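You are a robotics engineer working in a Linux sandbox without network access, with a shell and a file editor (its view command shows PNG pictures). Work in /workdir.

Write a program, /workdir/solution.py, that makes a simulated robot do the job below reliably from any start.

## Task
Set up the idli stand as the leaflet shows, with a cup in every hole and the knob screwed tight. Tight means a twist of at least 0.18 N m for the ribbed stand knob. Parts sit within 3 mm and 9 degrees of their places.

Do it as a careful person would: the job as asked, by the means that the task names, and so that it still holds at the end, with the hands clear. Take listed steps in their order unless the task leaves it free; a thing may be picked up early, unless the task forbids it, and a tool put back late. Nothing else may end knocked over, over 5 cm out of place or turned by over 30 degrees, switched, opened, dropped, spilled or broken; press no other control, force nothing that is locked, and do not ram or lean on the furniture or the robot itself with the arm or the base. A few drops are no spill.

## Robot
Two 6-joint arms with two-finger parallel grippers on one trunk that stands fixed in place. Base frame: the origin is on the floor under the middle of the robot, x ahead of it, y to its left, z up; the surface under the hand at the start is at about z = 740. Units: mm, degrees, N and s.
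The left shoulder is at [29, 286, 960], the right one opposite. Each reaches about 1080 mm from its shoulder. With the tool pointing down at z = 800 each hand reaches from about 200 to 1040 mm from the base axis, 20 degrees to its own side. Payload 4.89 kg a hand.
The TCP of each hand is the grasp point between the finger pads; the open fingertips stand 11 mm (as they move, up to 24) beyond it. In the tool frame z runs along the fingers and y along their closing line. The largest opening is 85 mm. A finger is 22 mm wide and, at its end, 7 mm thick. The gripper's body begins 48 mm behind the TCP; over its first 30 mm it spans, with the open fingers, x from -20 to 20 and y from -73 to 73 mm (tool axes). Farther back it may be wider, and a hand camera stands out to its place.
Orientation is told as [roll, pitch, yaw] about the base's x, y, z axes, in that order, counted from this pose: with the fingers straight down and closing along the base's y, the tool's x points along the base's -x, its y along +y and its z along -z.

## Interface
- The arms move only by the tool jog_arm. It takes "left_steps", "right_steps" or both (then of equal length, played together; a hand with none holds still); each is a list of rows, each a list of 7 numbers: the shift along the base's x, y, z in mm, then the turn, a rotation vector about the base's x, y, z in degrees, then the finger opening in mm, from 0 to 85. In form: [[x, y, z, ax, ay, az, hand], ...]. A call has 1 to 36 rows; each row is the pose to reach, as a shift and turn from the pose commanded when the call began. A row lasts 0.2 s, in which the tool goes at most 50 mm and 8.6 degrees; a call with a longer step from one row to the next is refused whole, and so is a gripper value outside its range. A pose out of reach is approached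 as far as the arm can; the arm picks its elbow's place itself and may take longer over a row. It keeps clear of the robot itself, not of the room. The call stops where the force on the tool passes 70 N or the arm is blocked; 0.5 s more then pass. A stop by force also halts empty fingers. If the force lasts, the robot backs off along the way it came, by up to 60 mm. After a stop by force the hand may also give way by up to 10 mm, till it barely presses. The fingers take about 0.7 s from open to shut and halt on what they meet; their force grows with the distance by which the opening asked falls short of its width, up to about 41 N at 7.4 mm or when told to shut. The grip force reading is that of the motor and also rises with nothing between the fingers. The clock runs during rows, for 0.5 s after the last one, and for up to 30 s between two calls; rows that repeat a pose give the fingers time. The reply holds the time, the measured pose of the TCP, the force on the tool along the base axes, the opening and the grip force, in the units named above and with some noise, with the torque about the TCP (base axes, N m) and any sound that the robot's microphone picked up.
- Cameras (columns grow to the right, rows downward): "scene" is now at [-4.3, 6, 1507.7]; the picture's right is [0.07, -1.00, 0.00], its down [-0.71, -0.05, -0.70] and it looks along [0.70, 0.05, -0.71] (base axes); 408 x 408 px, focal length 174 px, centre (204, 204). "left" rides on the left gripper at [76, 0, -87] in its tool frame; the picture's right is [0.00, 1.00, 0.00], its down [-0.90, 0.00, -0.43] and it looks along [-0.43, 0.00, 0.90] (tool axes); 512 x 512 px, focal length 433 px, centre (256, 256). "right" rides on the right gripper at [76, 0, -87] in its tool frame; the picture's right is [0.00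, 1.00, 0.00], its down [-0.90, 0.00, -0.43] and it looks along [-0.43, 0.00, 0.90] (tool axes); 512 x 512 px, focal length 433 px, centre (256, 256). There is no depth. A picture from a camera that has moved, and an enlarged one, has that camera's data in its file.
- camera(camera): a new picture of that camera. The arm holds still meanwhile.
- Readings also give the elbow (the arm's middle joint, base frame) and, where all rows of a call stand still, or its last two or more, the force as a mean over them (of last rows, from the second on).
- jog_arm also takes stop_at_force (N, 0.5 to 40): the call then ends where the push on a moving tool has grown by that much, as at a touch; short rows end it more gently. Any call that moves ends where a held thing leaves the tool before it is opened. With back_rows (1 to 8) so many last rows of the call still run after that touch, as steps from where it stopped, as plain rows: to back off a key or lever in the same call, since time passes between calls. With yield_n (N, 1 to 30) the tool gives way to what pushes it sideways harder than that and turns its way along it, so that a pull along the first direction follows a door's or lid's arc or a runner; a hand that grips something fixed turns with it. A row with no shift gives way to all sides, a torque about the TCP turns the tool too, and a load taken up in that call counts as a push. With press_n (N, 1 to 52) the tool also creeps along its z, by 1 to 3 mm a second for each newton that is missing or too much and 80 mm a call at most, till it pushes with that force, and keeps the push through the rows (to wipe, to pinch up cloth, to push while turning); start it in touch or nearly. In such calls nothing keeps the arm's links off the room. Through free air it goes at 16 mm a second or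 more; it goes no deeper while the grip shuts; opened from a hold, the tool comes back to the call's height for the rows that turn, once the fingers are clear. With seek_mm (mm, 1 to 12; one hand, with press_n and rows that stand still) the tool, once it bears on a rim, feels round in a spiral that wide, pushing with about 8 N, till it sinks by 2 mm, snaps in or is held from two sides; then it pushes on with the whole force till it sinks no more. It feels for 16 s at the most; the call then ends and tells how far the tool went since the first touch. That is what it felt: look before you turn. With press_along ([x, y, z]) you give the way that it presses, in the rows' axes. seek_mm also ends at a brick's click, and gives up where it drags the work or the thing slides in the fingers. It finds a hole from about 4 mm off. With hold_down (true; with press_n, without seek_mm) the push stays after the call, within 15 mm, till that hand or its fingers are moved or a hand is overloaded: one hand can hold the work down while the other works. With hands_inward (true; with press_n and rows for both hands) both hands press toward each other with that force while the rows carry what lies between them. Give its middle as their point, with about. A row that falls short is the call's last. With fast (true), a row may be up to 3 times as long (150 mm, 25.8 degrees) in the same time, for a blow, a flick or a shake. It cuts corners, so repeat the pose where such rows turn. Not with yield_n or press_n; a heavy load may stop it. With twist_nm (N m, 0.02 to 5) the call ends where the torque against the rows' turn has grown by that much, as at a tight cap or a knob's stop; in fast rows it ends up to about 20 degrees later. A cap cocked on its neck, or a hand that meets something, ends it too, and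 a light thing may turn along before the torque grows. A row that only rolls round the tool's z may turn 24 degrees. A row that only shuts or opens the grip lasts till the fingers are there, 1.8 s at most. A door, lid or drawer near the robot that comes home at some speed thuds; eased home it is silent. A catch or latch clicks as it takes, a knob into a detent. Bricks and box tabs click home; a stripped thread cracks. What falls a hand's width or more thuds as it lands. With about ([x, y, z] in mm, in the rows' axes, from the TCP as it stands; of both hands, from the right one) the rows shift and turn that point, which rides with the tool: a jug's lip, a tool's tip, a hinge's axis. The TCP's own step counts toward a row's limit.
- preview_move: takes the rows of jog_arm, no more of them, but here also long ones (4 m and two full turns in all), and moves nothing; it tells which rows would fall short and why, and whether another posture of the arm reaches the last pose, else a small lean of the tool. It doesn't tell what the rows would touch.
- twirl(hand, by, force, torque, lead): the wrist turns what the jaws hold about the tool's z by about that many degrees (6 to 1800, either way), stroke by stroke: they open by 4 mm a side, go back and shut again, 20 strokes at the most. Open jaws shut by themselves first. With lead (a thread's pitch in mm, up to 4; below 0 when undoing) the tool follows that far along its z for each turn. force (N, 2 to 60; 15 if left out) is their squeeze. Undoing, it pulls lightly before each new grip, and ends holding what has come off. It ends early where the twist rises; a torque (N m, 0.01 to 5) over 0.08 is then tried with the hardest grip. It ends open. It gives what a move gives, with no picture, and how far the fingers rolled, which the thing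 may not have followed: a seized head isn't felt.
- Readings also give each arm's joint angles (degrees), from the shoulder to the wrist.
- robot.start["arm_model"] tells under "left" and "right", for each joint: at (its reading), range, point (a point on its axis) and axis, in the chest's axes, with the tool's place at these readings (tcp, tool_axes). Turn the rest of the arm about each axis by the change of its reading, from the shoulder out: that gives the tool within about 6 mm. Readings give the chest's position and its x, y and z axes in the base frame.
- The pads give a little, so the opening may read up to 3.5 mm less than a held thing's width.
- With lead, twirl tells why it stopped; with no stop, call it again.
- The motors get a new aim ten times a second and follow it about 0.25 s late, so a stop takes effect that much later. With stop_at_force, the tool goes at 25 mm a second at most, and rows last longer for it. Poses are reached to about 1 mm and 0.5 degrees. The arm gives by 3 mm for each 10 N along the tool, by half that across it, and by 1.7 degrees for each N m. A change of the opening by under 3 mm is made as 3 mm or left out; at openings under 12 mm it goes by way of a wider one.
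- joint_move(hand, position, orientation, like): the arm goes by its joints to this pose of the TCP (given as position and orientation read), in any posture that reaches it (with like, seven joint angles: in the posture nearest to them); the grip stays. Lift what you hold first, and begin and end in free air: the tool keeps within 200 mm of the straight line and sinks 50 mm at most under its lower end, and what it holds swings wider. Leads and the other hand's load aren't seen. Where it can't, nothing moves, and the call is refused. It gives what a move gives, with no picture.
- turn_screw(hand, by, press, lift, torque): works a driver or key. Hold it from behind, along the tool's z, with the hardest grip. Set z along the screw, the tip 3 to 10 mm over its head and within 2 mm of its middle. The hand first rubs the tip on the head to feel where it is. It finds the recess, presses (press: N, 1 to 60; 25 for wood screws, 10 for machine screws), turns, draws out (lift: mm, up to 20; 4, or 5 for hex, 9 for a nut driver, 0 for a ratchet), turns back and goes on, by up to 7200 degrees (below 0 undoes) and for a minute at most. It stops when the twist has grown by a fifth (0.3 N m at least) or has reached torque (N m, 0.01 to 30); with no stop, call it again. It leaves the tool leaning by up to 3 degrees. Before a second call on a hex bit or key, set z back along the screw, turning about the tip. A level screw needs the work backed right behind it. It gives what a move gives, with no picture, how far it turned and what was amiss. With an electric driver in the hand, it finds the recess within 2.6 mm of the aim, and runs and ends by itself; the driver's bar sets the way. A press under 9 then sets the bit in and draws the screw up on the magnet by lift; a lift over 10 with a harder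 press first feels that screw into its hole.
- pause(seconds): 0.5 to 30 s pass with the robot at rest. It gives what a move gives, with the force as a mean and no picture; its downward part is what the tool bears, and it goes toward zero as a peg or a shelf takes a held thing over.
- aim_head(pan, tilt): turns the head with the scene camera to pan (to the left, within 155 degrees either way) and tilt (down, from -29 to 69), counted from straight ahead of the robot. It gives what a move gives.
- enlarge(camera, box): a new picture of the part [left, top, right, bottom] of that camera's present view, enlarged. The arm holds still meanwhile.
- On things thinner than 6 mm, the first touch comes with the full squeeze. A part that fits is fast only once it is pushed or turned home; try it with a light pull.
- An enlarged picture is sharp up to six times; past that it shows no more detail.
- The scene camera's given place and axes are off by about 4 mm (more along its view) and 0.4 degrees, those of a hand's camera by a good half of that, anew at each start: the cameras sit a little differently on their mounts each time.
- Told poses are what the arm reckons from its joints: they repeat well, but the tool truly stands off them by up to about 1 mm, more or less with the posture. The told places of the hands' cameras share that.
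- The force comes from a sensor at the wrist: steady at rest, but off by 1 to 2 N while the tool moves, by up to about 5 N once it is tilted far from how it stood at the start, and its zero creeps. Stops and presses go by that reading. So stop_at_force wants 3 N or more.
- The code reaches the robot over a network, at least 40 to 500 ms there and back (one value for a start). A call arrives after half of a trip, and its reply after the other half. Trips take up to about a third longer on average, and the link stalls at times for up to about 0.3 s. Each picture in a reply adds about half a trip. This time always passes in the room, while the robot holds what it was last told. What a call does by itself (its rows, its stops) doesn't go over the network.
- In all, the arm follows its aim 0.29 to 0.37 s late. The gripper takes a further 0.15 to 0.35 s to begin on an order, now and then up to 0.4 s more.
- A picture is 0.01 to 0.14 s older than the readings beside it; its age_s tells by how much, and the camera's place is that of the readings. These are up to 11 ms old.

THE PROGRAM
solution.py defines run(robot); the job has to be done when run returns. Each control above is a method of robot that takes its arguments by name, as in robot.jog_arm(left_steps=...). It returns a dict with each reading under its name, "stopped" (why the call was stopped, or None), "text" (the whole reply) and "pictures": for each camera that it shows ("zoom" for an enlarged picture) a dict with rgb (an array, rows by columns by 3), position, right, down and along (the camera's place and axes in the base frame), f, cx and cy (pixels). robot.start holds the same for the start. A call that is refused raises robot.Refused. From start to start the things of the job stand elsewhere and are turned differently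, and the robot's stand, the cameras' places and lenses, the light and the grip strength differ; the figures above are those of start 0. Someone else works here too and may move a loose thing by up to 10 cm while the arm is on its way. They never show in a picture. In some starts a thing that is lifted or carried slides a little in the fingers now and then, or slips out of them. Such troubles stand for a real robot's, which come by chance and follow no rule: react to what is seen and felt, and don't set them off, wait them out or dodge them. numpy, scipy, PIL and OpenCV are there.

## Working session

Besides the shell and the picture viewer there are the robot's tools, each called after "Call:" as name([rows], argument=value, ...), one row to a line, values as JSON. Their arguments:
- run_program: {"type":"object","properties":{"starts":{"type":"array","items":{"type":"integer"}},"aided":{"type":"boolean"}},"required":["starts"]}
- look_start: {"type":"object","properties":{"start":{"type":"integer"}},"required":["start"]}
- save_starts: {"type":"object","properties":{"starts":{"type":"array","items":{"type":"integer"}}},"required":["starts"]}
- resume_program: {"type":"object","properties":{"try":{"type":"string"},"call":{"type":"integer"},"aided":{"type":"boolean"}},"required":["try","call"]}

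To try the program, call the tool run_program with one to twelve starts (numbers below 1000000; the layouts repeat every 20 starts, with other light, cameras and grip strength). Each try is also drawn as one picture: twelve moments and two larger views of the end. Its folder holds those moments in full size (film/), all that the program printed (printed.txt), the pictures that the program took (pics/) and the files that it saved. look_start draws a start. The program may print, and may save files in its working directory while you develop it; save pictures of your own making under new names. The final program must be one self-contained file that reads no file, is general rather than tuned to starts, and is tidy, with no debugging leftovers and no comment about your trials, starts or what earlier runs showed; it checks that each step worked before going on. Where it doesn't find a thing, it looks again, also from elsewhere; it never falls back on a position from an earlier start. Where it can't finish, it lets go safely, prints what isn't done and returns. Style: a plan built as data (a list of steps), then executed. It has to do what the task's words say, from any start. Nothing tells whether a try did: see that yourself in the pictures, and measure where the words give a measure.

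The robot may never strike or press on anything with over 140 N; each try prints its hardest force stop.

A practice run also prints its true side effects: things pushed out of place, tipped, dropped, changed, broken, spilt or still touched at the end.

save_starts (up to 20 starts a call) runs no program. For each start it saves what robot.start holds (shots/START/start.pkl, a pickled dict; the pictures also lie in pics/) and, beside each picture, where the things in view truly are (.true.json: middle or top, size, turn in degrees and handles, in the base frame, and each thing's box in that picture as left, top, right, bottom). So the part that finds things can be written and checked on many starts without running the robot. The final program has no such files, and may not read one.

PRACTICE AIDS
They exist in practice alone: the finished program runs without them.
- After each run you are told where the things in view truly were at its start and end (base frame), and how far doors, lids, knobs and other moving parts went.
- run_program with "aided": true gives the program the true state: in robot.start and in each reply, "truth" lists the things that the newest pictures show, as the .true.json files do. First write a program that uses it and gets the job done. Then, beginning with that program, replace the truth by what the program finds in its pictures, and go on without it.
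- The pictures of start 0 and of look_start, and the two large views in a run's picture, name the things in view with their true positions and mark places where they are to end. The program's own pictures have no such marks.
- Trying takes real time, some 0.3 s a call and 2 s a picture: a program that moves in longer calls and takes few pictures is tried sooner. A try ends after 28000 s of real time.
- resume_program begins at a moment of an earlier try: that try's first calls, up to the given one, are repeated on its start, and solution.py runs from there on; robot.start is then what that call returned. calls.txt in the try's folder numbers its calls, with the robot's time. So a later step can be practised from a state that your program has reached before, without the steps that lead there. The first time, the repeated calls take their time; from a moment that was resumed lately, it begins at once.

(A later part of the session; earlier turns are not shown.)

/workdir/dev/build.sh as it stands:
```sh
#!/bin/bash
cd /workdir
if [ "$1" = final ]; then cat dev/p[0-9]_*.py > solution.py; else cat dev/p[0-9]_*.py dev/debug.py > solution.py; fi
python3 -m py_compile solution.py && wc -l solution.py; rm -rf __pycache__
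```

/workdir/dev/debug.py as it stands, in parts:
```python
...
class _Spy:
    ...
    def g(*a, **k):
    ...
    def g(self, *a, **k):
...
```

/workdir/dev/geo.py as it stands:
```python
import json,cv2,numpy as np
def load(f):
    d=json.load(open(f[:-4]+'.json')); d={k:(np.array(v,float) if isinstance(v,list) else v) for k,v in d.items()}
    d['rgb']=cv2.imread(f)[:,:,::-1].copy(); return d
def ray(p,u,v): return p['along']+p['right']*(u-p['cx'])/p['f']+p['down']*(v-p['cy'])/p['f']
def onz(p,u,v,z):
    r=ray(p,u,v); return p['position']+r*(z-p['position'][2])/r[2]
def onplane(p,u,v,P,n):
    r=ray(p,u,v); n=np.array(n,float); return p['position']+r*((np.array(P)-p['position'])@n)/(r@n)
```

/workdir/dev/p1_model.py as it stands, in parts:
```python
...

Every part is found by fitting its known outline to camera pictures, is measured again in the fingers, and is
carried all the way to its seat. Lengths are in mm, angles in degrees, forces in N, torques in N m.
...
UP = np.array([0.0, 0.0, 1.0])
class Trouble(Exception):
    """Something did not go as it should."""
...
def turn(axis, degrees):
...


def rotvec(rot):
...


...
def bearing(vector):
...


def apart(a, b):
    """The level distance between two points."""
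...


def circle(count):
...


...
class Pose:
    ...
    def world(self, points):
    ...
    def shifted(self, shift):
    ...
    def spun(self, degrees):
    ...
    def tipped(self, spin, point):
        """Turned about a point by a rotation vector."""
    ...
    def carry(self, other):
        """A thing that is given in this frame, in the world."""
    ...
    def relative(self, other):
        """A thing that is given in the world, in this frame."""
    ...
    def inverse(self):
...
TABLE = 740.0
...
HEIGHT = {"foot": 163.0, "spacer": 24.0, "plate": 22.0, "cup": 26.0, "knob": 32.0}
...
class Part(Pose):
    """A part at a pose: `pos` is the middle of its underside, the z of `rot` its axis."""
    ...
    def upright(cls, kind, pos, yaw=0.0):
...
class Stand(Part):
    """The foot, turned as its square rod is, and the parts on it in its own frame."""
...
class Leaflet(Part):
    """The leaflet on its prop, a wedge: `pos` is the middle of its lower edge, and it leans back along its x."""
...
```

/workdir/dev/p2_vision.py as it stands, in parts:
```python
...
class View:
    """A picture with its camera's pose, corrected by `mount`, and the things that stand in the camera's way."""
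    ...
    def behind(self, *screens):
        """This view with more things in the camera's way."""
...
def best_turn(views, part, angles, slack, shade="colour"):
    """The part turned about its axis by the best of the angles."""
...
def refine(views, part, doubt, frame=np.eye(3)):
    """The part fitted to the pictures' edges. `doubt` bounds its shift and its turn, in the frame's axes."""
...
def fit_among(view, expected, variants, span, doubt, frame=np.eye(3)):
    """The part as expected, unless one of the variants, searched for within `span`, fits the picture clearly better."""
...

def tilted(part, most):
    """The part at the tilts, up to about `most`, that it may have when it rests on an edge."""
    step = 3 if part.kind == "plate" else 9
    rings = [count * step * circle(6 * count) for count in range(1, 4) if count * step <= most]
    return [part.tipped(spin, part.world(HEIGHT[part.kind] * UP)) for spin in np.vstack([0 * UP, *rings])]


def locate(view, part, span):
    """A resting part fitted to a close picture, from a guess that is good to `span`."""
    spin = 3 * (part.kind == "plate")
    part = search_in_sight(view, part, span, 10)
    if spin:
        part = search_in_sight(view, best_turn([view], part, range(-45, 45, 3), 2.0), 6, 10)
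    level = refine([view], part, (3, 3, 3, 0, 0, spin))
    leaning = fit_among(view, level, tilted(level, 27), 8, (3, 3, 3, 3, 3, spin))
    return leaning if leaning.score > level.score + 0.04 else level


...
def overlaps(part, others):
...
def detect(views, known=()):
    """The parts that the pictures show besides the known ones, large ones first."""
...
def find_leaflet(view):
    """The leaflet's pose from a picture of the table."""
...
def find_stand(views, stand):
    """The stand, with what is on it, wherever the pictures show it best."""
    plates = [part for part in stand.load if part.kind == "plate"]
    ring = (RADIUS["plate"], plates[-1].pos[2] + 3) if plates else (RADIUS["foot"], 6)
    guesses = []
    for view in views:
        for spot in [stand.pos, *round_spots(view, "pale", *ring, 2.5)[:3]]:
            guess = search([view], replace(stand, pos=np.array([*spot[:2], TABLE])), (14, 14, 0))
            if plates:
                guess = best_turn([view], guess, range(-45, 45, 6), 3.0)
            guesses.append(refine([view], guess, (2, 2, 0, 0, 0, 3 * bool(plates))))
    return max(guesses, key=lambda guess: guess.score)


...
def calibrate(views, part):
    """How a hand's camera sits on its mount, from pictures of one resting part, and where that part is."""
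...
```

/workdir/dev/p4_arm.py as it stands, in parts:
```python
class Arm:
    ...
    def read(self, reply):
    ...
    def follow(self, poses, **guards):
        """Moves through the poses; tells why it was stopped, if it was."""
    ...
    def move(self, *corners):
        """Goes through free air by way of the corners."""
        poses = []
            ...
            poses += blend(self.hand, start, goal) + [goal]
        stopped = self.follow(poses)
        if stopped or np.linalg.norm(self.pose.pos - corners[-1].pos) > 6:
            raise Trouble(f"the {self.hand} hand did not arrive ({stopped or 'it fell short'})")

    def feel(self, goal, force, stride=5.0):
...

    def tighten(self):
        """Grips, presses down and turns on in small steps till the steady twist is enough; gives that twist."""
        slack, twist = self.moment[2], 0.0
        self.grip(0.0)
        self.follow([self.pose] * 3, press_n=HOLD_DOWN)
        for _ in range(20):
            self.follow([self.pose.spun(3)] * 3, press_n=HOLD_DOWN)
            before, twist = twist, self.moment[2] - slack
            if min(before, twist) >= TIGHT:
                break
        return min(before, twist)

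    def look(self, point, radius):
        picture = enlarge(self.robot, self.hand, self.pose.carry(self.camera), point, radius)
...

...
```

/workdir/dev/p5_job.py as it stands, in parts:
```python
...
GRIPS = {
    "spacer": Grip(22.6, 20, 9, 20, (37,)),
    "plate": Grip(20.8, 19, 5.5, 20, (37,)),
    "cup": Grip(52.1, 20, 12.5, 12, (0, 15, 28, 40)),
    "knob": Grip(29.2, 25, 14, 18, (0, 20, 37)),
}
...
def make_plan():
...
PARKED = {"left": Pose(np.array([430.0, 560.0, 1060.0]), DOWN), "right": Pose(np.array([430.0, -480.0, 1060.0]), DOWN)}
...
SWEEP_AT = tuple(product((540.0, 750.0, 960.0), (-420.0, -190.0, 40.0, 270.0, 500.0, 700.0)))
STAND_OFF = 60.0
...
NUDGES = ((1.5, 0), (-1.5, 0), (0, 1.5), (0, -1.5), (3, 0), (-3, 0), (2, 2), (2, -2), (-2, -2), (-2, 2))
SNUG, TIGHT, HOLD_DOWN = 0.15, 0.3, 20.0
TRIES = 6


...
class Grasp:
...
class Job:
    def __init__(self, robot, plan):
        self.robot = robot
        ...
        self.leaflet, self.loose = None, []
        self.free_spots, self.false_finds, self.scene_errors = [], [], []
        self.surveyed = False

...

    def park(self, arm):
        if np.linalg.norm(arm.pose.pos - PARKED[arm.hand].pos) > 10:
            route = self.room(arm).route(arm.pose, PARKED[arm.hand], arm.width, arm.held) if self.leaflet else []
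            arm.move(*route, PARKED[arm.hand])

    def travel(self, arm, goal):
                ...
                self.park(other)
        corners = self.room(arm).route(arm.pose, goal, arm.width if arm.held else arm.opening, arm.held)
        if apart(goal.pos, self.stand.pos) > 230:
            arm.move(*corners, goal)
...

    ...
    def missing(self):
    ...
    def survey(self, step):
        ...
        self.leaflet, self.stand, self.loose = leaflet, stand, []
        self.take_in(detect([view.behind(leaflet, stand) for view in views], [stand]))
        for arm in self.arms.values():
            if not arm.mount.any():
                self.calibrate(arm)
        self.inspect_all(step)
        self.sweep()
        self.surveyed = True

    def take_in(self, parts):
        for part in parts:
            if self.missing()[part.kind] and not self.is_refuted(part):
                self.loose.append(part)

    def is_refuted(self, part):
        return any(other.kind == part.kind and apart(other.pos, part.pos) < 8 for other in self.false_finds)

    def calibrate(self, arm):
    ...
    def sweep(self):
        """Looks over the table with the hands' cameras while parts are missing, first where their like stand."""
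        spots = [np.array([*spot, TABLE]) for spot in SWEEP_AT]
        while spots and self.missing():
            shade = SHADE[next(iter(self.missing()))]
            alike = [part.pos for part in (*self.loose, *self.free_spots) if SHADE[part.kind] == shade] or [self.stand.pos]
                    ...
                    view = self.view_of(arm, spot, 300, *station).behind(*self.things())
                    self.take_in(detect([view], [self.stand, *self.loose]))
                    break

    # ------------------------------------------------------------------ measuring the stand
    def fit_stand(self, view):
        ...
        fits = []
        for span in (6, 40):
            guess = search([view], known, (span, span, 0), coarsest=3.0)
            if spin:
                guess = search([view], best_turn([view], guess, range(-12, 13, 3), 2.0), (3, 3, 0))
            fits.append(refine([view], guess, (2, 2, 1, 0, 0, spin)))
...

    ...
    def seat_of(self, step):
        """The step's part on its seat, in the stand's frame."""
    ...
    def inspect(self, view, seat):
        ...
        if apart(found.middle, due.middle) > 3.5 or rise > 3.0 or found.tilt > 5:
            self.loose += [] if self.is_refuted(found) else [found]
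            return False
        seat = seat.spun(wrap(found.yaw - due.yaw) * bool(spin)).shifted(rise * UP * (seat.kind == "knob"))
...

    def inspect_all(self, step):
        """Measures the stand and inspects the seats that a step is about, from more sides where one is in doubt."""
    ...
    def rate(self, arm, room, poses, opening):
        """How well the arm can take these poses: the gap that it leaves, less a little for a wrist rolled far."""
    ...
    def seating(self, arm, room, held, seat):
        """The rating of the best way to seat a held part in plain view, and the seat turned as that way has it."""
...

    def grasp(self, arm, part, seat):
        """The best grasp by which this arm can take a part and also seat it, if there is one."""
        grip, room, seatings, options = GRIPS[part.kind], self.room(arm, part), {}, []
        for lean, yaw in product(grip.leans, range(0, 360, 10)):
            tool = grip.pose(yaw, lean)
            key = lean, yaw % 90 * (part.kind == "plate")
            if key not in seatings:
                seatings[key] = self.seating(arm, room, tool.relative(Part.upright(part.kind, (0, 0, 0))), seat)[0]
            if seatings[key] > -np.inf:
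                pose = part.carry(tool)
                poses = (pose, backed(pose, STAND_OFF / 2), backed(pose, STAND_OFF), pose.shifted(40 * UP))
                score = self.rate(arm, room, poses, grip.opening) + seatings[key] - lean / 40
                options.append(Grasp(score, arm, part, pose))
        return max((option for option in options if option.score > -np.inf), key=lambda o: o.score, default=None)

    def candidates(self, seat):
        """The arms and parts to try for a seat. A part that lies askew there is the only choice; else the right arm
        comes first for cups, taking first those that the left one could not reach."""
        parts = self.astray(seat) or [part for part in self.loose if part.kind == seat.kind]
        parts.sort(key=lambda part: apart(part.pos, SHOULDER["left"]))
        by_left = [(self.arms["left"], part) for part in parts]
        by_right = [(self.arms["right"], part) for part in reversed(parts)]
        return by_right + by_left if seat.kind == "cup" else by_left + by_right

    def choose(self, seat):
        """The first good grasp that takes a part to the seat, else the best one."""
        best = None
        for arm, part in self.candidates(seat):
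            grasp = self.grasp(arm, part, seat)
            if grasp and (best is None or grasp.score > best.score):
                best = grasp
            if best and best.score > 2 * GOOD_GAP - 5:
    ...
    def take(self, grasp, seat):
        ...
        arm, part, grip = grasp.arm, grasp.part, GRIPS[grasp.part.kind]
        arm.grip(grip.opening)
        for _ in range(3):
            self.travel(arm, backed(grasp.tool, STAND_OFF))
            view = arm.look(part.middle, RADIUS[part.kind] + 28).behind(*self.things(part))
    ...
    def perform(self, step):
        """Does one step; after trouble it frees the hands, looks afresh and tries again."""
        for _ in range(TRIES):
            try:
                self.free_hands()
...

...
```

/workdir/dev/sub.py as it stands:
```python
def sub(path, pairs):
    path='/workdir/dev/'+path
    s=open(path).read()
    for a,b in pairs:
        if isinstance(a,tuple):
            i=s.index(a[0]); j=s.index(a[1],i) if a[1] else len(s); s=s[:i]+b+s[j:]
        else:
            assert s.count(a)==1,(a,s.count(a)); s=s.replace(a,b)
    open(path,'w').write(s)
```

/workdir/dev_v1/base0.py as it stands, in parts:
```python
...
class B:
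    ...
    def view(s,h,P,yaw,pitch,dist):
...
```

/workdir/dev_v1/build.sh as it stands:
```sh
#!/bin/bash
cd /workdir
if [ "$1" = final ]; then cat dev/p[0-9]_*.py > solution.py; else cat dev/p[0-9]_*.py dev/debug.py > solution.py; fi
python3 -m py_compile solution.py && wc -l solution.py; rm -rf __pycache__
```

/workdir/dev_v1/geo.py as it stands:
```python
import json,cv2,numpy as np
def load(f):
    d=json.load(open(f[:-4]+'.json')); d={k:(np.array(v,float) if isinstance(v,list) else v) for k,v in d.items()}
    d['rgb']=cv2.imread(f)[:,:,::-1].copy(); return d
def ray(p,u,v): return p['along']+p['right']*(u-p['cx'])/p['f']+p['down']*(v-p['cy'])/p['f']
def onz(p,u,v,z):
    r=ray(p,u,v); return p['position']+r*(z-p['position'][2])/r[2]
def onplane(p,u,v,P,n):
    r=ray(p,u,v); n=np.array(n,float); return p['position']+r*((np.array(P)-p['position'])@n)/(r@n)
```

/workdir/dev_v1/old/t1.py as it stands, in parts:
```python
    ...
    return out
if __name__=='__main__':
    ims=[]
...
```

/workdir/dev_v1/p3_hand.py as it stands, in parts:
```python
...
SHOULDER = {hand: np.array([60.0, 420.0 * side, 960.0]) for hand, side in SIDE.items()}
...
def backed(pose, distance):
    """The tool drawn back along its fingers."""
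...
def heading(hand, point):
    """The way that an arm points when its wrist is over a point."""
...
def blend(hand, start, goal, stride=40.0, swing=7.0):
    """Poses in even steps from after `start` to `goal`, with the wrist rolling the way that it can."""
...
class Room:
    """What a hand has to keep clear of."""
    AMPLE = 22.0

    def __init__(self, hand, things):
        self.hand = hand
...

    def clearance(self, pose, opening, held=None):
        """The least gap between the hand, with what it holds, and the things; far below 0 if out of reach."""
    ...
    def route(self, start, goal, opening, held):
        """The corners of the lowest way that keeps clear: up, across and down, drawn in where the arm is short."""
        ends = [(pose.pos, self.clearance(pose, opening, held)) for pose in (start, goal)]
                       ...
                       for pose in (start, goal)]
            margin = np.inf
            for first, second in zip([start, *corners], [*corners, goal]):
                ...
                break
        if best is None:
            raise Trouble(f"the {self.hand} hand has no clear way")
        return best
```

```bash
cd /workdir; for s in 0 1 3 4; do echo == $s; grep -n -A40 "STEP screw" runs/015_start$s/log.txt | cut -c1-200 | head -36; done
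```

```text
== 0
== 1
216:[533 t1043] STEP screw the knob tight cpu 137
217-[537 t1114]    > fingers rolled: 1050.0 [700.0, 59.6, 931.5] F [-0.3, 0.3, 0.2] M [-0.06, -0.05, -0.02] w 44.4
218-[537 t1114]    > strokes: 7 [700.0, 59.6, 931.5] F [-0.3, 0.3, 0.2] M [-0.06, -0.05, -0.02] w 44.4
219-[538 t1177]    > fingers rolled: 900.0 [699.9, 59.8, 930.8] F [-0.1, -0.3, 0.3] M [0.01, -0.05, -0.01] w 44.4
220-[538 t1177]    > strokes: 6 [699.9, 59.8, 930.8] F [-0.1, -0.3, 0.3] M [0.01, -0.05, -0.01] w 44.4
221-[539 t1212]    > fingers rolled: 204.0 [699.8, 59.9, 931.2] F [0.0, 0.4, 0.1] M [-0.07, -0.02, -0.02] w 44.4
222-[539 t1212]    > strokes: 4 [699.8, 59.9, 931.2] F [0.0, 0.4, 0.1] M [-0.07, -0.02, -0.02] w 44.4
223-[539 t1212]    > stopped: the twist at the wrist rose to the torque asked for [699.8, 59.9, 931.2] F [0.0, 0.4, 0.1] M [-0.07, -0.02, -0.02] w 44.4
224-[542 t1216]    press [700.0, 59.9, 931.5] [-0.2, -0.3, -18.8] F [-4.7, -3.8, 19.8] M [0.03, 0.09, 0.01]
225-[543 t1217]    press [700.1, 59.8, 931.4] [-0.2, -0.4, -21.3] F [-4.2, -3.4, 19.7] M [-0.26, 0.11, 0.21]
226-[544 t1218]    press [700.2, 59.8, 931.2] [-0.3, -0.4, -24.4] F [-2.0, -3.5, 19.8] M [-0.22, 0.08, 0.21]
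227-[545 t1220]    press [700.3, 59.8, 931.1] [-0.3, -0.4, -27.4] F [-1.2, -3.5, 19.2] M [-0.21, 0.05, 0.26]
228-[546 t1221]    press [700.1, 60.1, 930.9] [-0.2, -0.7, -30.3] F [-1.6, -3.5, 19.4] M [-0.17, 0.08, 0.23]
229-[547 t1223]    press [700.3, 60.0, 930.8] [-0.3, -0.5, -33.3] F [-1.7, -3.4, 21.9] M [-0.21, 0.11, 0.24]
230-[548 t1224]    press [700.3, 60.0, 930.6] [-0.2, -0.6, -36.2] F [-1.5, -3.9, 19.5] M [-0.13, -0.01, 0.31]
231-[549 t1225]    press [700.2, 60.0, 930.4] [0.0, -0.7, -39.4] F [-1.5, -3.6, 19.3] M [-0.19, 0.13, 0.33]
232-[551 t1228] TROUBLE the left hand did not arrive (it fell short)
233-[559 t1238]   find_stand foot [699.3  61.9 740. ] y37.5 tilt0.0 s0.35 
234-[559 t1238]   detect 
235-[563 t1252]   fit_stand foot [702.   61.1 739.1] y38.0 tilt0.0 s0.41  moved [ 2.8 -0.8]
236-[563 t1252]   inspect True knob [700.   61.3 890.9] y38.0 tilt1.2 s0.47  off [-2.4  0.3 -6.2]
237-[567 t1276]    > fingers rolled: 0.0 [701.4, 59.4, 928.2] F [0.2, 0.4, 0.8] M [-0.07, 0.02, -0.01] w 43.9
238-[567 t1276]    > strokes: 2 [701.4, 59.4, 928.2] F [0.2, 0.4, 0.8] M [-0.07, 0.02, -0.01] w 43.9
239-[567 t1276]    > stopped: the twist at the wrist rose to the torque asked for [701.4, 59.4, 928.2] F [0.2, 0.4, 0.8] M [-0.07, 0.02, -0.01] w 43.9
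240-[570 t1280]    press [701.2, 59.5, 928.8] [0.0, -0.2, -18.6] F [-5.9, -0.5, 19.7] M [-0.01, 0.12, -0.02]
241-[571 t1282]    press [701.9, 59.5, 928.0] [-0.3, -0.1, -21.4] F [-5.1, -3.2, 19.2] M [-0.1, 0.1, 0.15]
242-[572 t1283]    press [701.9, 59.4, 927.5] [-0.2, -0.3, -24.2] F [-1.6, -3.4, 19.2] M [-0.19, 0.12, 0.29]
243-[573 t1284]    press [701.8, 59.5, 927.2] [0.0, -0.5, -27.2] F [-1.8, -3.7, 19.3] M [-0.14, 0.09, 0.27]
244-[574 t1286]    press [701.9, 59.2, 926.4] [-0.1, -0.2, -30.1] F [-2.0, -3.4, 19.1] M [-0.14, 0.07, 0.25]
245-[575 t1287]    press [701.9, 59.0, 925.9] [0.1, -0.4, -33.3] F [-1.7, -3.6, 19.3] M [-0.13, 0.12, 0.24]
246-[576 t1288]    press [701.8, 58.9, 924.9] [0.0, -0.5, -36.2] F [-1.8, -3.6, 19.9] M [-0.07, 0.11, 0.24]
247-[577 t1289]    press [701.8, 58.8, 924.4] [0.2, -0.5, -39.2] F [-4.6, -3.2, 19.7] M [-0.13, 0.17, 0.22]
248-[578 t1291]    press [701.6, 58.8, 923.7] [0.3, -0.3, -42.4] F [-2.3, -3.6, 19.3] M [-0.13, 0.09, 0.3]
249-[579 t1292]    press [701.8, 58.7, 923.2] [-0.1, -0.4, -45.2] F [-1.1, -6.1, 18.5] M [-0.2, 0.13, 0.27]
250-[580 t1293]    press [701.7, 58.9, 922.8] [0.1, -0.5, -48.1] F [-5.1, -6.1, 19.3] M [-0.16, 0.09, 0.25]
251-[581 t1294]    press [701.9, 58.4, 922.0] [-0.1, -0.4, -51.6] F [-4.2, -6.2, 18.9] M [-0.15, 0.08, 0.23]
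== 3
201:[497 t1098] STEP screw the knob tight cpu 124
202-[501 t1170]    > fingers rolled: 1050.0 [827.9, 51.3, 931.2] F [-0.9, 0.6, -0.1] M [-0.08, -0.14, 0.0] w 43.9
203-[501 t1170]    > strokes: 7 [827.9, 51.3, 931.2] F [-0.9, 0.6, -0.1] M [-0.08, -0.14, 0.0] w 43.9
204-[502 t1236]    > fingers rolled: 900.0 [828.3, 51.9, 929.3] F [-0.7, 0.2, -0.1] M [-0.01, -0.12, 0.01] w 43.9
205-[502 t1236]    > strokes: 6 [828.3, 51.9, 929.3] F [-0.7, 0.2, -0.1] M [-0.01, -0.12, 0.01] w 43.9
206-[503 t1270]    > fingers rolled: 202.0 [827.8, 51.7, 928.6] F [-0.5, 0.2, 0.4] M [-0.01, -0.09, 0.0] w 43.9
207-[503 t1270]    > strokes: 4 [827.8, 51.7, 928.6] F [-0.5, 0.2, 0.4] M [-0.01, -0.09, 0.0] w 43.9
208-[503 t1270]    > stopped: the twist at the wrist rose to the torque asked for [827.8, 51.7, 928.6] F [-0.5, 0.2, 0.4] M [-0.01, -0.09, 0.0] w 43.9
209-[506 t1276]    press [827.9, 52.2, 928.8] [0.1, -0.2, -16.9] F [-3.6, 1.7, 18.6] M [0.04, -0.01, 0.01]
210-[507 t1277]    press [827.8, 52.2, 928.7] [0.0, -0.5, -19.2] F [-4.2, 1.3, 19.9] M [0.12, -0.11, 0.2]
211-[508 t1279]    press [827.9, 52.1, 928.6] [0.2, -0.2, -22.1] F [-4.2, 1.8, 20.6] M [-0.04, -0.05, 0.24]
212-[509 t1280]    press [828.0, 52.2, 928.5] [0.0, -0.2, -25.0] F [-3.9, 1.2, 19.2] M [0.1, -0.06, 0.27]
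213-[510 t1282]    press [828.0, 52.2, 928.4] [0.1, -0.4, -28.4] F [-4.5, 1.7, 20.1] M [-0.06, -0.09, 0.28]
214-[511 t1283]    press [828.0, 52.1, 928.2] [0.1, -0.4, -31.3] F [-4.0, 1.2, 18.4] M [-0.02, -0.05, 0.32]
215-[512 t1285]    press [828.3, 51.9, 927.8] [0.0, -0.2, -34.2] F [-4.2, 1.6, 20.7] M [0.05, -0.05, 0.32]
216-[514 t1289] TROUBLE the left hand did not arrive (it fell short)
217-[522 t1300]   find_stand foot [830.5  52.4 740. ] y-17.2 tilt0.0 s0.34 
218-[522 t1300]   detect 
219-[526 t1316]   fit_stand foot [828.3  51.4 739.6] y-16.8 tilt0.0 s0.36  moved [-2.1 -1. ]
220-[526 t1316]   inspect True knob [828.6  51.1 888.9] y-16.8 tilt0.9 s0.47  off [ 0.1 -0.2 -8.7]
221-[531 t1344]    > fingers rolled: 0.0 [829.0, 51.8, 925.8] F [-0.6, 0.8, -0.1] M [-0.09, -0.1, 0.02] w 43.9
222-[531 t1344]    > strokes: 2 [829.0, 51.8, 925.8] F [-0.6, 0.8, -0.1] M [-0.09, -0.1, 0.02] w 43.9
223-[531 t1344]    > stopped: the twist at the wrist rose to the torque asked for [829.0, 51.8, 925.8] F [-0.6, 0.8, -0.1] M [-0.09, -0.1, 0.02] w 43.9
224-[534 t1350]    press [828.2, 51.8, 926.0] [0.1, -0.4, -16.5] F [-3.7, 4.8, 18.9] M [0.13, 0.01, 0.05]
225-[535 t1351]    press [828.4, 51.8, 925.7] [0.0, -0.3, -18.9] F [-4.1, 5.1, 19.2] M [0.0, -0.07, 0.35]
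226-[536 t1353]    press [828.4, 51.6, 925.2] [0.0, -0.5, -22.0] F [-3.1, 2.8, 18.5] M [-0.07, -0.05, 0.36]
227-[538 t1357] TROUBLE the left hand did not arrive (it fell short)
228-[546 t1367]   find_stand foot [830.7  52.6 740. ] y-15.9 tilt0.0 s0.36 
229-[546 t1367]   detect 
230-[550 t1383]   fit_stand foot [828.7  51.4 739.6] y-16.8 tilt0.0 s0.37  moved [-2.  -1.3]
231-[550 t1383]   inspect True knob [829.   51.  888.9] y-16.8 tilt0.8 s0.47  off [ 0.  -0.4 -8.7]
232-[555 t1412]    > fingers rolled: 0.0 [828.7, 51.5, 926.8] F [-0.7, 0.5, 0.1] M [-0.04, -0.1, 0.02] w 43.9
233-[555 t1412]    > strokes: 2 [828.7, 51.5, 926.8] F [-0.7, 0.5, 0.1] M [-0.04, -0.1, 0.02] w 43.9
234-[555 t1412]    > stopped: the twist at the wrist rose to the torque asked for [828.7, 51.5, 926.8] F [-0.7, 0.5, 0.1] M [-0.04, -0.1, 0.02] w 43.9
235-[558 t1417]    press [828.7, 51.6, 926.9] [0.2, -0.5, -16.7] F [-3.4, 1.8, 18.8] M [0.0, -0.08, 0.02]
236-[559 t1418]    press [828.9, 51.6, 926.6] [-0.1, -0.5, -18.6] F [-3.1, 1.1, 20.3] M [0.01, -0.06, 0.34]
== 4
207:[505 t990] STEP screw the knob tight cpu 135
208-[510 t1072]    > fingers rolled: 1050.0 [622.8, 113.4, 928.8] F [1.2, 0.8, 0.0] M [-0.11, 0.18, 0.0] w 43.9
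209-[510 t1072]    > strokes: 7 [622.8, 113.4, 928.8] F [1.2, 0.8, 0.0] M [-0.11, 0.18, 0.0] w 43.9
210-[511 t1135]    > fingers rolled: 900.0 [622.6, 113.7, 926.9] F [2.0, 0.9, -0.3] M [-0.14, 0.29, 0.0] w 43.9
211-[511 t1135]    > strokes: 6 [622.6, 113.7, 926.9] F [2.0, 0.9, -0.3] M [-0.14, 0.29, 0.0] w 43.9
212-[512 t1170]    > fingers rolled: 203.0 [622.6, 113.7, 926.9] F [1.7, 0.8, 0.1] M [-0.1, 0.26, 0.0] w 43.9
213-[512 t1170]    > strokes: 4 [622.6, 113.7, 926.9] F [1.7, 0.8, 0.1] M [-0.1, 0.26, 0.0] w 43.9
214-[512 t1170]    > stopped: the twist at the wrist rose to the torque asked for [622.6, 113.7, 926.9] F [1.7, 0.8, 0.1] M [-0.1, 0.26, 0.0] w 43.9
215-[515 t1173]    press [622.4, 113.4, 927.1] [0.1, -0.2, -16.5] F [-3.1, 3.2, 19.2] M [-0.04, 0.24, 0.01]
216-[516 t1174]    press [622.3, 113.4, 926.4] [0.0, -0.4, -19.3] F [-2.0, 3.5, 18.8] M [-0.21, 0.32, 0.2]
217-[517 t1176]    press [622.8, 113.5, 925.7] [-0.2, -0.4, -22.0] F [0.7, 2.7, 18.7] M [-0.09, 0.32, 0.2]
218-[518 t1177]    press [622.8, 113.1, 924.7] [0.3, -0.6, -25.2] F [0.7, 1.9, 18.7] M [0.06, 0.32, 0.17]
219-[519 t1178]    press [622.7, 113.3, 923.6] [0.1, -0.5, -28.3] F [0.3, 0.4, 20.1] M [-0.08, 0.24, 0.1]
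220-[520 t1180]    press [622.8, 112.8, 922.4] [0.2, -0.2, -31.3] F [1.0, 0.9, 18.3] M [-0.21, 0.3, 0.15]
221-[521 t1181]    press [622.6, 113.1, 921.5] [0.3, -0.6, -34.1] F [1.0, 0.4, 19.0] M [-0.12, 0.21, 0.2]
222-[522 t1182]    press [622.7, 113.1, 920.7] [0.2, -0.4, -37.4] F [1.7, 0.0, 18.8] M [-0.09, 0.26, 0.17]
223-[523 t1183]    press [622.7, 113.1, 920.1] [0.3, -0.2, -40.0] F [0.8, 0.5, 19.2] M [-0.15, 0.27, 0.19]
224-[524 t1184]    press [622.7, 113.1, 919.1] [0.1, -0.3, -43.1] F [0.5, 0.1, 19.1] M [-0.09, 0.17, 0.15]
225-[525 t1186]    press [622.7, 113.2, 918.2] [0.3, -0.4, -46.3] F [2.1, 0.9, 20.1] M [-0.19, 0.32, 0.15]
226-[526 t1187]    press [622.5, 113.3, 917.2] [0.4, 0.0, -49.1] F [1.5, 0.6, 18.1] M [-0.17, 0.24, 0.15]
227-[527 t1188]    press [622.8, 113.0, 916.3] [0.2, -0.2, -52.0] F [1.6, 0.4, 18.6] M [-0.15, 0.22, 0.2]
228-[528 t1190]    press [622.5, 113.1, 915.4] [0.5, -0.2, -55.2] F [1.4, 0.9, 19.4] M [-0.22, 0.25, 0.19]
229-[529 t1191]    press [622.4, 113.1, 914.6] [0.5, 0.1, -58.2] F [1.9, -0.8, 18.9] M [-0.03, 0.27, 0.22]
230-[530 t1192]    press [622.6, 113.0, 913.9] [0.5, -0.2, -61.4] F [1.8, -0.2, 18.4] M [-0.08, 0.31, 0.23]
231-[531 t1193]    press [622.5, 113.1, 912.8] [0.6, 0.2, -64.3] F [1.5, 0.1, 18.0] M [-0.11, 0.23, 0.22]
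232-[532 t1194]    press [622.5, 113.2, 911.9] [0.2, 0.1, -67.2] F [-0.1, -0.8, 18.3] M [-0.07, 0.39, 0.19]
233-[533 t1196]    press [622.5, 113.0, 911.1] [0.6, 0.1, -70.2] F [0.1, 1.0, 19.6] M [-0.19, 0.16, 0.17]
234-[534 t1197]    press [622.5, 112.8, 910.6] [0.3, -0.3, -73.0] F [0.5, 0.5, 18.9] M [-0.28, 0.27, 0.27]
235-[535 t1198]    press [622.6, 112.4, 910.5] [0.4, -0.4, -75.9] F [0.9, -0.4, 19.4] M [-0.27, 0.44, 0.36]
236-[537 t1202] TROUBLE the left hand did not arrive (it fell short)
237-[545 t1211]   find_stand foot [622.8 113.8 740. ] y-37.2 tilt0.0 s0.38 
238-[545 t1211]   detect 
239-[549 t1224] TROUBLE the stand is not where it was
240-[549 t1224]   fit_stand foot [621.5 113.1 740.2] y-25.3 tilt0.0 s0.13  moved [-1.3 -0.7]
241-[557 t1233]   find_stand foot [622.6 113.2 740. ] y-5.1 tilt0.0 s0.43 
242-[557 t1233]   detect grep: runs/015_start0/log.txt: No such file or directory
```

```bash
cd /workdir; cat > dev/t7.py <<'EOF'
import sys; sys.path.insert(0,'dev')
from lib import *
class Fake:
    def __init__(s,st): s.start=st
def setup(s):
    st=pickle.load(open(f'shots/{s}/start.pkl','rb')); plan=make_plan(); job=Job(Fake(st),plan); T={}
    for f in glob.glob(f'shots/{s}/pics/*.true.json'):
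        d=json.load(open(f))
        for t in (d['things'] if isinstance(d,dict) else d): T[tuple(t['centre'])]=t
    for t in T.values():
        k=[k for k in HEIGHT if k in t['name']][0]; pos=[*t['centre'][:2],t['centre'][2]-HEIGHT[k]/2]
        if k=='foot': job.stand=Stand.upright(k,pos,t['yaw'])
        else: job.loose.append(Part.upright(k,pos,t['yaw']))
    job.leaflet=find_leaflet(View(st['pictures']['scene']))
    if job.leaflet.score<.5: job.leaflet=Leaflet.upright('leaflet',(972,job.stand.pos[1]+40,742))
    return job,plan
def one(s):
    job,plan=setup(s)
    t0=time.time(); out=[]
    for step in plan:
        if step.action!='add': continue
        seat=job.stand.carry(job.seat_of(step)); g=job.choose(seat)
        if g is None: out.append(step.kind[0]+('!NONE' if job.candidates(seat) else '-'))
        else:
            job.loose.remove(g.part); arm=g.arm; held=g.tool.relative(g.part); sc,se=job.seating(arm,job.room(arm),held,seat); tool=se.carry(held.inverse())
            try: r=job.room(arm).route(g.tool.shifted(40*UP),tool.shifted(job.rise(se)*UP),GRIPS[step.kind].width,held); z=f'{r[0].pos[2]:.0f}'
            except Trouble:
                z='!NOWAY'
                if os.environ.get('V'):
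                    room=job.room(arm); a,b=g.tool.shifted(40*UP),tool.shifted(job.rise(se)*UP); w=GRIPS[step.kind].width
                    print(a.pos,bearing(-a.rot[:,0]),b.pos,bearing(-b.rot[:,0]),heading(arm.hand,b.pos),job.leaflet.pos)
                    for rise in (100,140,180):
                        c=[p.shifted((a.pos[2]+rise-p.pos[2])*UP) for p in (a,b)]
                        for f,sec in zip([a,*c],[*c,b]): print(rise,np.array([room.clearance(p,w,held) for p in blend(arm.hand,f,sec,20,7)]).round())
            out.append(f'{step.kind[0]}{arm.hand[0].upper()}{180-g.tool.tilt:.0f}/{g.score:.0f}/{z}')
        job.stand=replace(job.stand,load=(*job.stand.load,job.stand.relative(seat)))
    return f"{s} {' '.join(out)} {time.time()-t0:.0f}s"
if __name__=='__main__':
    from multiprocessing import Pool
    with Pool(os.cpu_count()) as P:
        for l in P.imap(one,map(int,sys.argv[1:])): print(l,flush=True)
EOF
nproc; ls shots; OMP_NUM_THREADS=1 V=1 python3 dev/t7.py 8
```

```text
2
0
1
10
11
12
13
14
15
16
17
18
19
2
3
4
5
6
7
8
9
8 sL37/17/959 pL37/17/955 cR15/15/843 cR15/14/843 cL0/14/!NOWAY cL15/14/843 s- pL37/17/955 cR15/15/889 cR0/14/887 cL0/15/916 cL15/14/889 s- pL37/17/955 cR15/15/935 cR0/14/933 cR15/17/959 c- k- 18s
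[ 646.   -100.    816.49] -33.00000000000001 [873.74  56.09 840.99] 18.99999999999997 -15.494426435304208 [972. 101. 742.]
100 [22. 22. 22. 22. 22.]
100 [22. 22. 22. 22. 22. 22. 22. 22. 22. 13.  1. -3.  5. 18.]
100 [15. 15. 15. 15.]
140 [22. 22. 22. 22. 22. 22. 22.]
140 [  22.   22.   22.   22.   22.   22.   22.   22.   22.   22.   22.   22.   22. -100.]
140 [-100.   18.   15.   15.   15.   15.]
180 [22. 22. 22. 22. 22. 22. 22. 22. 22.]
180 [  22.   22.   22.   22.   22.   22.   22.   22.   22.   22.   22. -100. -100. -100.]
180 [-100. -100. -100.   18.   15.   15.   15.   15.]
```

```bash
cd /workdir; cat > /tmp/e.py <<'EOF'
exec(open('dev/sub.py').read())
sub('p2_vision.py',[
(('def tilted(part, most):','def locate('),'''def tilted(part, most):
    """The part at the tilts, up to `most`, that it may have when it rests on an edge."""
    angles = (3, 6, 9) if part.kind == "plate" else (4.5, 9, 18, 27)
    rings = [angle * circle(6 * max(count, 1)) for count, angle in enumerate(angles, part.kind == "plate") if angle <= most]
    return [part.tipped(spin, part.world(HEIGHT[part.kind] * UP)) for spin in np.vstack([0 * UP, *rings])]


'''),
('''    leaning = fit_among(view, level, tilted(level, 27), 8, (3, 3, 3, 3, 3, spin))
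''','''    leaning = level
    for most, span in ((27, 8), (5, 4)):
        leaning = fit_among(view, leaning, tilted(leaning, most), span, (3, 3, 3, 3, 3, spin))
'''),
('''            if plates:
                guess = best_turn([view], guess, range(-45, 45, 6), 3.0)
            guesses.append(refine([view], guess, (2, 2, 0, 0, 0, 3 * bool(plates))))
''','''            turns = [guess, best_turn([view], guess, range(-45, 45, 6), 3.0)] if plates else [guess]
            guesses += [refine([view], turned, (2, 2, 0, 0, 0, 3 * bool(plates))) for turned in turns]
'''),
])
sub('p3_hand.py',[
(('        """The corners of the lowest way','            margin = np.inf'),'''        """The corners of the lowest way that keeps clear: up, across and down, drawn in or aside where the arm is short."""
        ends = [(pose.pos, self.clearance(pose, opening, held)) for pose in (start, goal)]
        inward = turn("z", bearing(SHOULDER[self.hand] - (start.pos + goal.pos) / 2))
        ways = [*product(self.RISES, ((0, 0), (60, 0), (130, 0))), *product(self.RISES, ((20, -60), (20, 60)))]
        best, best_margin = None, -np.inf
        for rise, pull in ways:
            level = max(start.pos[2], goal.pos[2], min(start.pos[2], goal.pos[2]) + rise)
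            corners = [pose.shifted(inward @ [*pull, level - pose.pos[2]]) for pose in (start, goal)]
'''),
('''    AMPLE = 22.0
''','''    AMPLE = 22.0
    RISES = (0, 30, 60, 90, 120, 150, 190, 240, 290)
'''),
])
sub('p4_arm.py',[
('''        stopped = self.follow(poses)
        if stopped or''','''        stopped = self.follow(poses)
        if not stopped and 6 < np.linalg.norm(self.pose.pos - corners[-1].pos) < 25:
            stopped = self.follow(blend(self.hand, self.pose, corners[-1]) * 2)
        if stopped or'''),
(('    def tighten(self):','    def look('),'''    def tighten(self):
        """Grips, presses down and turns on in small steps; gives the greatest twist that held for two steps."""
        slack, level, twists = self.moment[2], self.pose.pos[2], [0.0]
        self.grip(0.0)
        self.follow([self.pose] * 3, press_n=HOLD_DOWN)
        while len(twists) < 14 and min(twists[-2:]) < FIRM and self.pose.pos[2] > level - 4:
            self.follow([self.pose.spun(3)] * 3, press_n=HOLD_DOWN)
            twists.append(self.moment[2] - slack)
        return max(map(min, twists, twists[1:]), default=0.0)

'''),
])
sub('p5_job.py',[
('''SNUG, TIGHT, HOLD_DOWN = 0.15, 0.3, 20.0
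TRIES = 6
''','''SNUG, TIGHT, FIRM, HOLD_DOWN = 0.15, 0.23, 0.3, 7.0
TRIES = 8
'''),
('''        self.free_spots, self.false_finds, self.scene_errors = [], [], []
''','''        self.free_spots, self.false_finds, self.scene_errors, self.tried = [], [], [], []
'''),
('''        self.take_in(detect([view.behind(leaflet, stand) for view in views], [stand]))
        for arm in self.arms.values():
            if not arm.mount.any():
                self.calibrate(arm)
        self.inspect_all(step)
        self.sweep()
        self.surveyed = True

    def take_in(self, parts):
        for part in parts:
            if self.missing()[part.kind] and not self.is_refuted(part):
                self.loose.append(part)
''','''        sighted = detect([view.behind(leaflet, stand) for view in views], [stand])
        self.take_in(part for part in sighted if not self.is_refuted(part))
        for arm in self.arms.values():
            if not arm.mount.any():
                self.calibrate(arm)
        self.inspect_all(step)
        self.take_in(filter(self.is_refuted, self.sweep() + sighted))
        self.surveyed = True

    def take_in(self, parts):
        for part in parts:
            if self.missing()[part.kind] and not overlaps(part, self.loose):
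                self.loose.append(part)
'''),
('''    def is_refuted(self, part):
''','''    def is_refuted(self, part):
        """Whether a close look found no such part there. It then counts only if no other one turns up."""
'''),
('''first where their like stand."""
        spots = [np.array([*spot, TABLE]) for spot in SWEEP_AT]
''','''first where their like stand.
        Gives all that it sighted."""
        spots, sighted = [np.array([*spot, TABLE]) for spot in SWEEP_AT], []
'''),
('''                    self.take_in(detect([view], [self.stand, *self.loose]))
                    break
''','''                    sighted += detect([view], [self.stand, *self.loose])
                    self.take_in(part for part in sighted if not self.is_refuted(part))
                    break
        return sighted
'''),
('''        for span in (6, 40):
''','''        for span, swing in ((6, 12), (40, 45)):
'''),
('range(-12, 13, 3), 2.0), (3, 3, 0))','range(-swing, swing + 1, 3), 2.0), (3, 3, 0))'),
('''            self.loose += [] if self.is_refuted(found) else [found]
''','''            self.loose.append(found)
'''),
(('    def grasp(self, arm, part, seat):','    def candidates('),'''    def grasp(self, arm, part, seat):
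        """The best grasp by which this arm can take a part and also seat it, if there is one."""
        grip, room, seatings, options = GRIPS[part.kind], self.room(arm, part), {}, {}
        for lean, yaw in product(grip.leans, range(0, 360, 10)):
            tool = grip.pose(yaw, lean)
            key = lean, yaw % 90 * (part.kind == "plate")
            if key not in seatings:
                seatings[key] = self.seating(arm, room, tool.relative(Part.upright(part.kind, (0, 0, 0))), seat)[0]
            if seatings[key] > -np.inf:
                pose = part.carry(tool)
                poses = (pose, backed(pose, STAND_OFF / 2), backed(pose, STAND_OFF), pose.shifted(40 * UP))
                score = self.rate(arm, room, poses, grip.opening) + seatings[key] - lean / 40 - self.staleness(arm, pose)
                if score > -np.inf and (key not in options or score > options[key].score):
                    options[key] = Grasp(score, arm, part, pose)
        ranked = sorted(options.values(), key=lambda option: -option.score)
        return next((option for option in ranked if self.has_way(option, room, seat)), None)

    def staleness(self, arm, tool):
        """How much a grasp is like those that have failed in this step. One failure may be mere chance."""
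        alike = [other.tool for other in self.tried[1:] if other.arm is arm]
        return sum(1.5 + 1.5 * (abs(other.tilt - tool.tilt) < 5)
                   + 4 * (apart(other.pos, tool.pos) < 30 and np.linalg.norm(rotvec(other.rot @ tool.rot.T)) < 40)
                   for other in alike)

    def has_way(self, grasp, room, seat):
        held = grasp.tool.relative(grasp.part)
        seat = self.seating(grasp.arm, room, held, seat)[1]
        hover = seat.shifted(self.rise(seat) * UP).carry(held.inverse())
        return room.route(grasp.tool.shifted(40 * UP), hover, GRIPS[held.kind].width, held) is not None

'''),
('''        arm.grip(grip.opening)
        for _ in range(3):
''','''        self.tried.append(grasp)
        arm.grip(grip.opening)
        for _ in range(3):
'''),
('''        for _ in range(TRIES):
''','''        self.tried = []
        for _ in range(TRIES):
'''),
('''            route = self.room(arm).route(arm.pose, PARKED[arm.hand], arm.width, arm.held) if self.leaflet else []
            arm.move(*route, PARKED[arm.hand])
''','''            arm.move(*(self.route(arm, PARKED[arm.hand]) if self.leaflet else ()), PARKED[arm.hand])
'''),
('''        corners = self.room(arm).route(arm.pose, goal, arm.width if arm.held else arm.opening, arm.held)
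''','''        corners = self.route(arm, goal)
'''),
('''    def park(self, arm):
''','''    def route(self, arm, goal):
        corners = self.room(arm).route(arm.pose, goal, arm.width if arm.held else arm.opening, arm.held)
        if corners is None:
            raise Trouble(f"the {arm.hand} hand has no clear way")
        return corners

    def park(self, arm):
'''),
])
sub('p3_hand.py',[('''        if best is None:
            raise Trouble(f"the {self.hand} hand has no clear way")
''','')])
EOF
python3 /tmp/e.py; sed -i "s/            except Trouble:/            except TypeError:/" dev/t7.py; OMP_NUM_THREADS=1 python3 dev/t7.py $(seq 0 19)
```

```text
0 sL37/17/950 pL37/17/965 cR0/14/841 cR28/14/844 cR15/15/843 cR15/14/843 sL37/16/950 pL37/17/965 cR0/15/966 cR28/15/890 cR0/15/887 cR0/14/906 s- pL37/17/965 cR15/18/969 cR15/16/935 c- c- k- 25s
1 sL37/17/950 pL37/17/965 cR28/14/939 cR28/15/844 cR15/14/843 cR15/13/843 sL37/17/950 pL37/17/965 cR0/14/966 cR28/15/890 cR0/14/887 cR0/15/887 s- pL37/17/965 cR15/17/969 cR15/16/935 c- c- k- 30s
2 sL37/17/950 pL37/17/965 cR28/14/844 cL28/14/844 cR28/15/844 cR15/15/843 s- pL37/17/965 cR28/14/890 cL0/14/966 cR28/15/890 cR15/15/889 s- pL37/17/965 cR15/17/935 cR15/17/1009 cR28/15/936 c- k- 35s
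3 s- pL37/17/965 cR28/14/844 cL28/14/969 cR28/15/844 cR15/15/843 s- pL37/17/965 cR28/14/890 cR15/13/969 cR28/15/890 cR15/15/889 s- pL37/17/965 cR15/17/935 cR15/18/969 cR28/15/936 cR15/15/935 k- 35s
4 sL37/17/950 pL37/16/965 cR15/15/843 cR0/14/841 cR0/14/966 cR15/14/879 sL37/17/950 pL37/16/965 cR15/15/889 cR0/14/887 cR0/15/1006 cR15/14/909 sL37/17/950 pL37/17/965 cR15/16/935 c- c- c- k- 28s
5 sL37/17/950 pL37/16/965 cR0/14/962 cR28/15/844 cR15/15/843 cR15/14/843 sL37/17/950 pL37/16/965 cR0/15/1106 cR28/14/890 cR0/15/887 cR0/14/906 sL37/17/950 pL37/17/965 cR15/18/969 c- c- c- k- 27s
6 sL37/17/950 pL37/17/965 cR28/15/844 cR15/15/843 cL0/14/966 cL15/14/969 sL37/17/950 pL37/17/965 cR28/15/890 cR15/15/889 cL0/14/887 cL0/15/966 s- pL37/17/965 cR40/16/935 cR15/15/935 c- c- k- 30s
7 sL37/17/950 pL37/17/965 cR28/14/844 cR0/14/936 cR28/15/844 cR15/15/843 sL37/17/950 pL37/17/965 cR0/14/887 cL28/14/890 cR28/15/890 cR15/15/889 s- pL37/17/965 cR15/17/935 cR15/17/969 c- c- k- 42s
8 sL37/17/950 pL37/17/965 cR15/15/843 cR15/14/843 cL0/14/936 cL15/14/843 s- pL37/17/965 cR15/15/889 cR0/14/887 cL0/15/1056 cL15/14/889 s- pL37/17/965 cR15/15/935 cR0/14/933 cR15/17/969 c- k- 44s
9 sL37/17/950 pL37/17/965 cR28/14/844 cL28/14/844 cR28/15/844 cR15/15/843 s- pL37/17/965 cR28/14/890 cL28/14/890 cR28/15/890 cR15/15/889 s- pL37/17/965 cR15/17/935 cR15/17/969 cR28/15/936 c- k- 28s
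10 sL37/17/950 pL37/17/965 cR15/15/843 cR0/14/906 cL28/14/844 cR15/14/843 sL37/17/965 pL37/17/965 cR15/15/889 cR0/14/887 cL28/14/890 cR15/14/889 s- pL37/17/965 cR15/15/935 cR15/17/969 c- c- k- 31s
11 sL37/17/950 pL37/16/965 cR28/14/844 cL28/14/969 cR28/15/844 cR15/15/843 sL37/17/950 pL37/17/965 cR28/14/890 cR15/13/1009 cR28/15/890 cR15/15/889 sL37/17/950 pL37/17/965 cR15/17/935 c- c- c- k- 26s
12 sL37/17/950 pL37/17/965 cR15/15/843 cL0/14/1056 cL28/14/844 cR28/14/844 sL37/17/950 pL37/17/965 cR15/15/889 cL0/15/906 cL28/14/890 cR28/14/890 sL37/17/950 pL37/17/965 cR15/15/935 c- c- c- k- 20s
13 sL37/17/950 pL37/17/965 cR28/14/844 cR0/14/936 cR28/15/844 cR15/15/843 sL37/17/950 pL37/17/965 cR28/14/890 cL0/15/966 cR28/15/890 cR15/15/889 sL37/17/950 pL37/17/965 cR15/17/935 c- c- c- k- 29s
14 s- pL37/16/965 cR28/14/844 cR0/14/966 cR28/15/844 cR15/15/843 s- pL37/17/965 cR28/14/890 cR0/15/966 cR28/15/890 cR15/15/889 s- pL37/17/965 cR15/17/935 cR15/17/969 cR15/16/935 cR15/15/935 k- 29s
15 sL37/17/950 pL37/17/965 cR15/15/843 cL0/14/966 cL28/14/969 cL15/15/843 sL37/17/950 pL37/17/965 cR15/15/889 cL0/14/887 cL0/14/966 cL0/14/1006 sL37/17/950 pL37/17/965 cR15/15/935 c- c- c- k- 33s
16 sL37/17/950 pL37/17/965 cL0/14/1006 cR28/14/844 cR28/15/844 cR15/14/843 s- pL37/17/965 cL0/15/966 cR40/14/889 cR0/15/887 cR15/14/889 s- pL37/17/965 cR28/17/969 cR40/14/969 cR28/15/936 c- k- 28s
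17 sL37/17/950 pL37/17/965 cR0/14/841 cR28/15/844 cR15/15/843 cR15/14/843 sL37/17/950 pL37/17/965 cR0/15/1006 cR28/15/890 cR0/15/887 cR0/14/906 s- pL37/17/965 cR15/18/969 cR15/16/935 c- c- k- 27s
18 sL37/17/950 pL37/17/965 cR28/15/844 cR0/14/966 cR28/14/849 cR15/15/843 sL37/17/965 pL37/17/965 cR28/15/890 cR0/14/887 cR0/14/966 cR15/15/889 s- pL37/17/965 cR15/16/935 cR15/17/969 c- c- k- 31s
19 sL37/17/950 pL37/17/965 cR15/15/843 cR0/14/841 cR0/14/966 cR15/14/879 sL37/17/950 pL37/17/965 cR15/15/889 cR0/14/887 cR0/15/966 cR15/14/909 sL37/17/950 pL37/17/965 cR15/16/935 c- c- c- k- 26s
```

```bash
cd /workdir; dev/build.sh
```

```text
1610 solution.py
```

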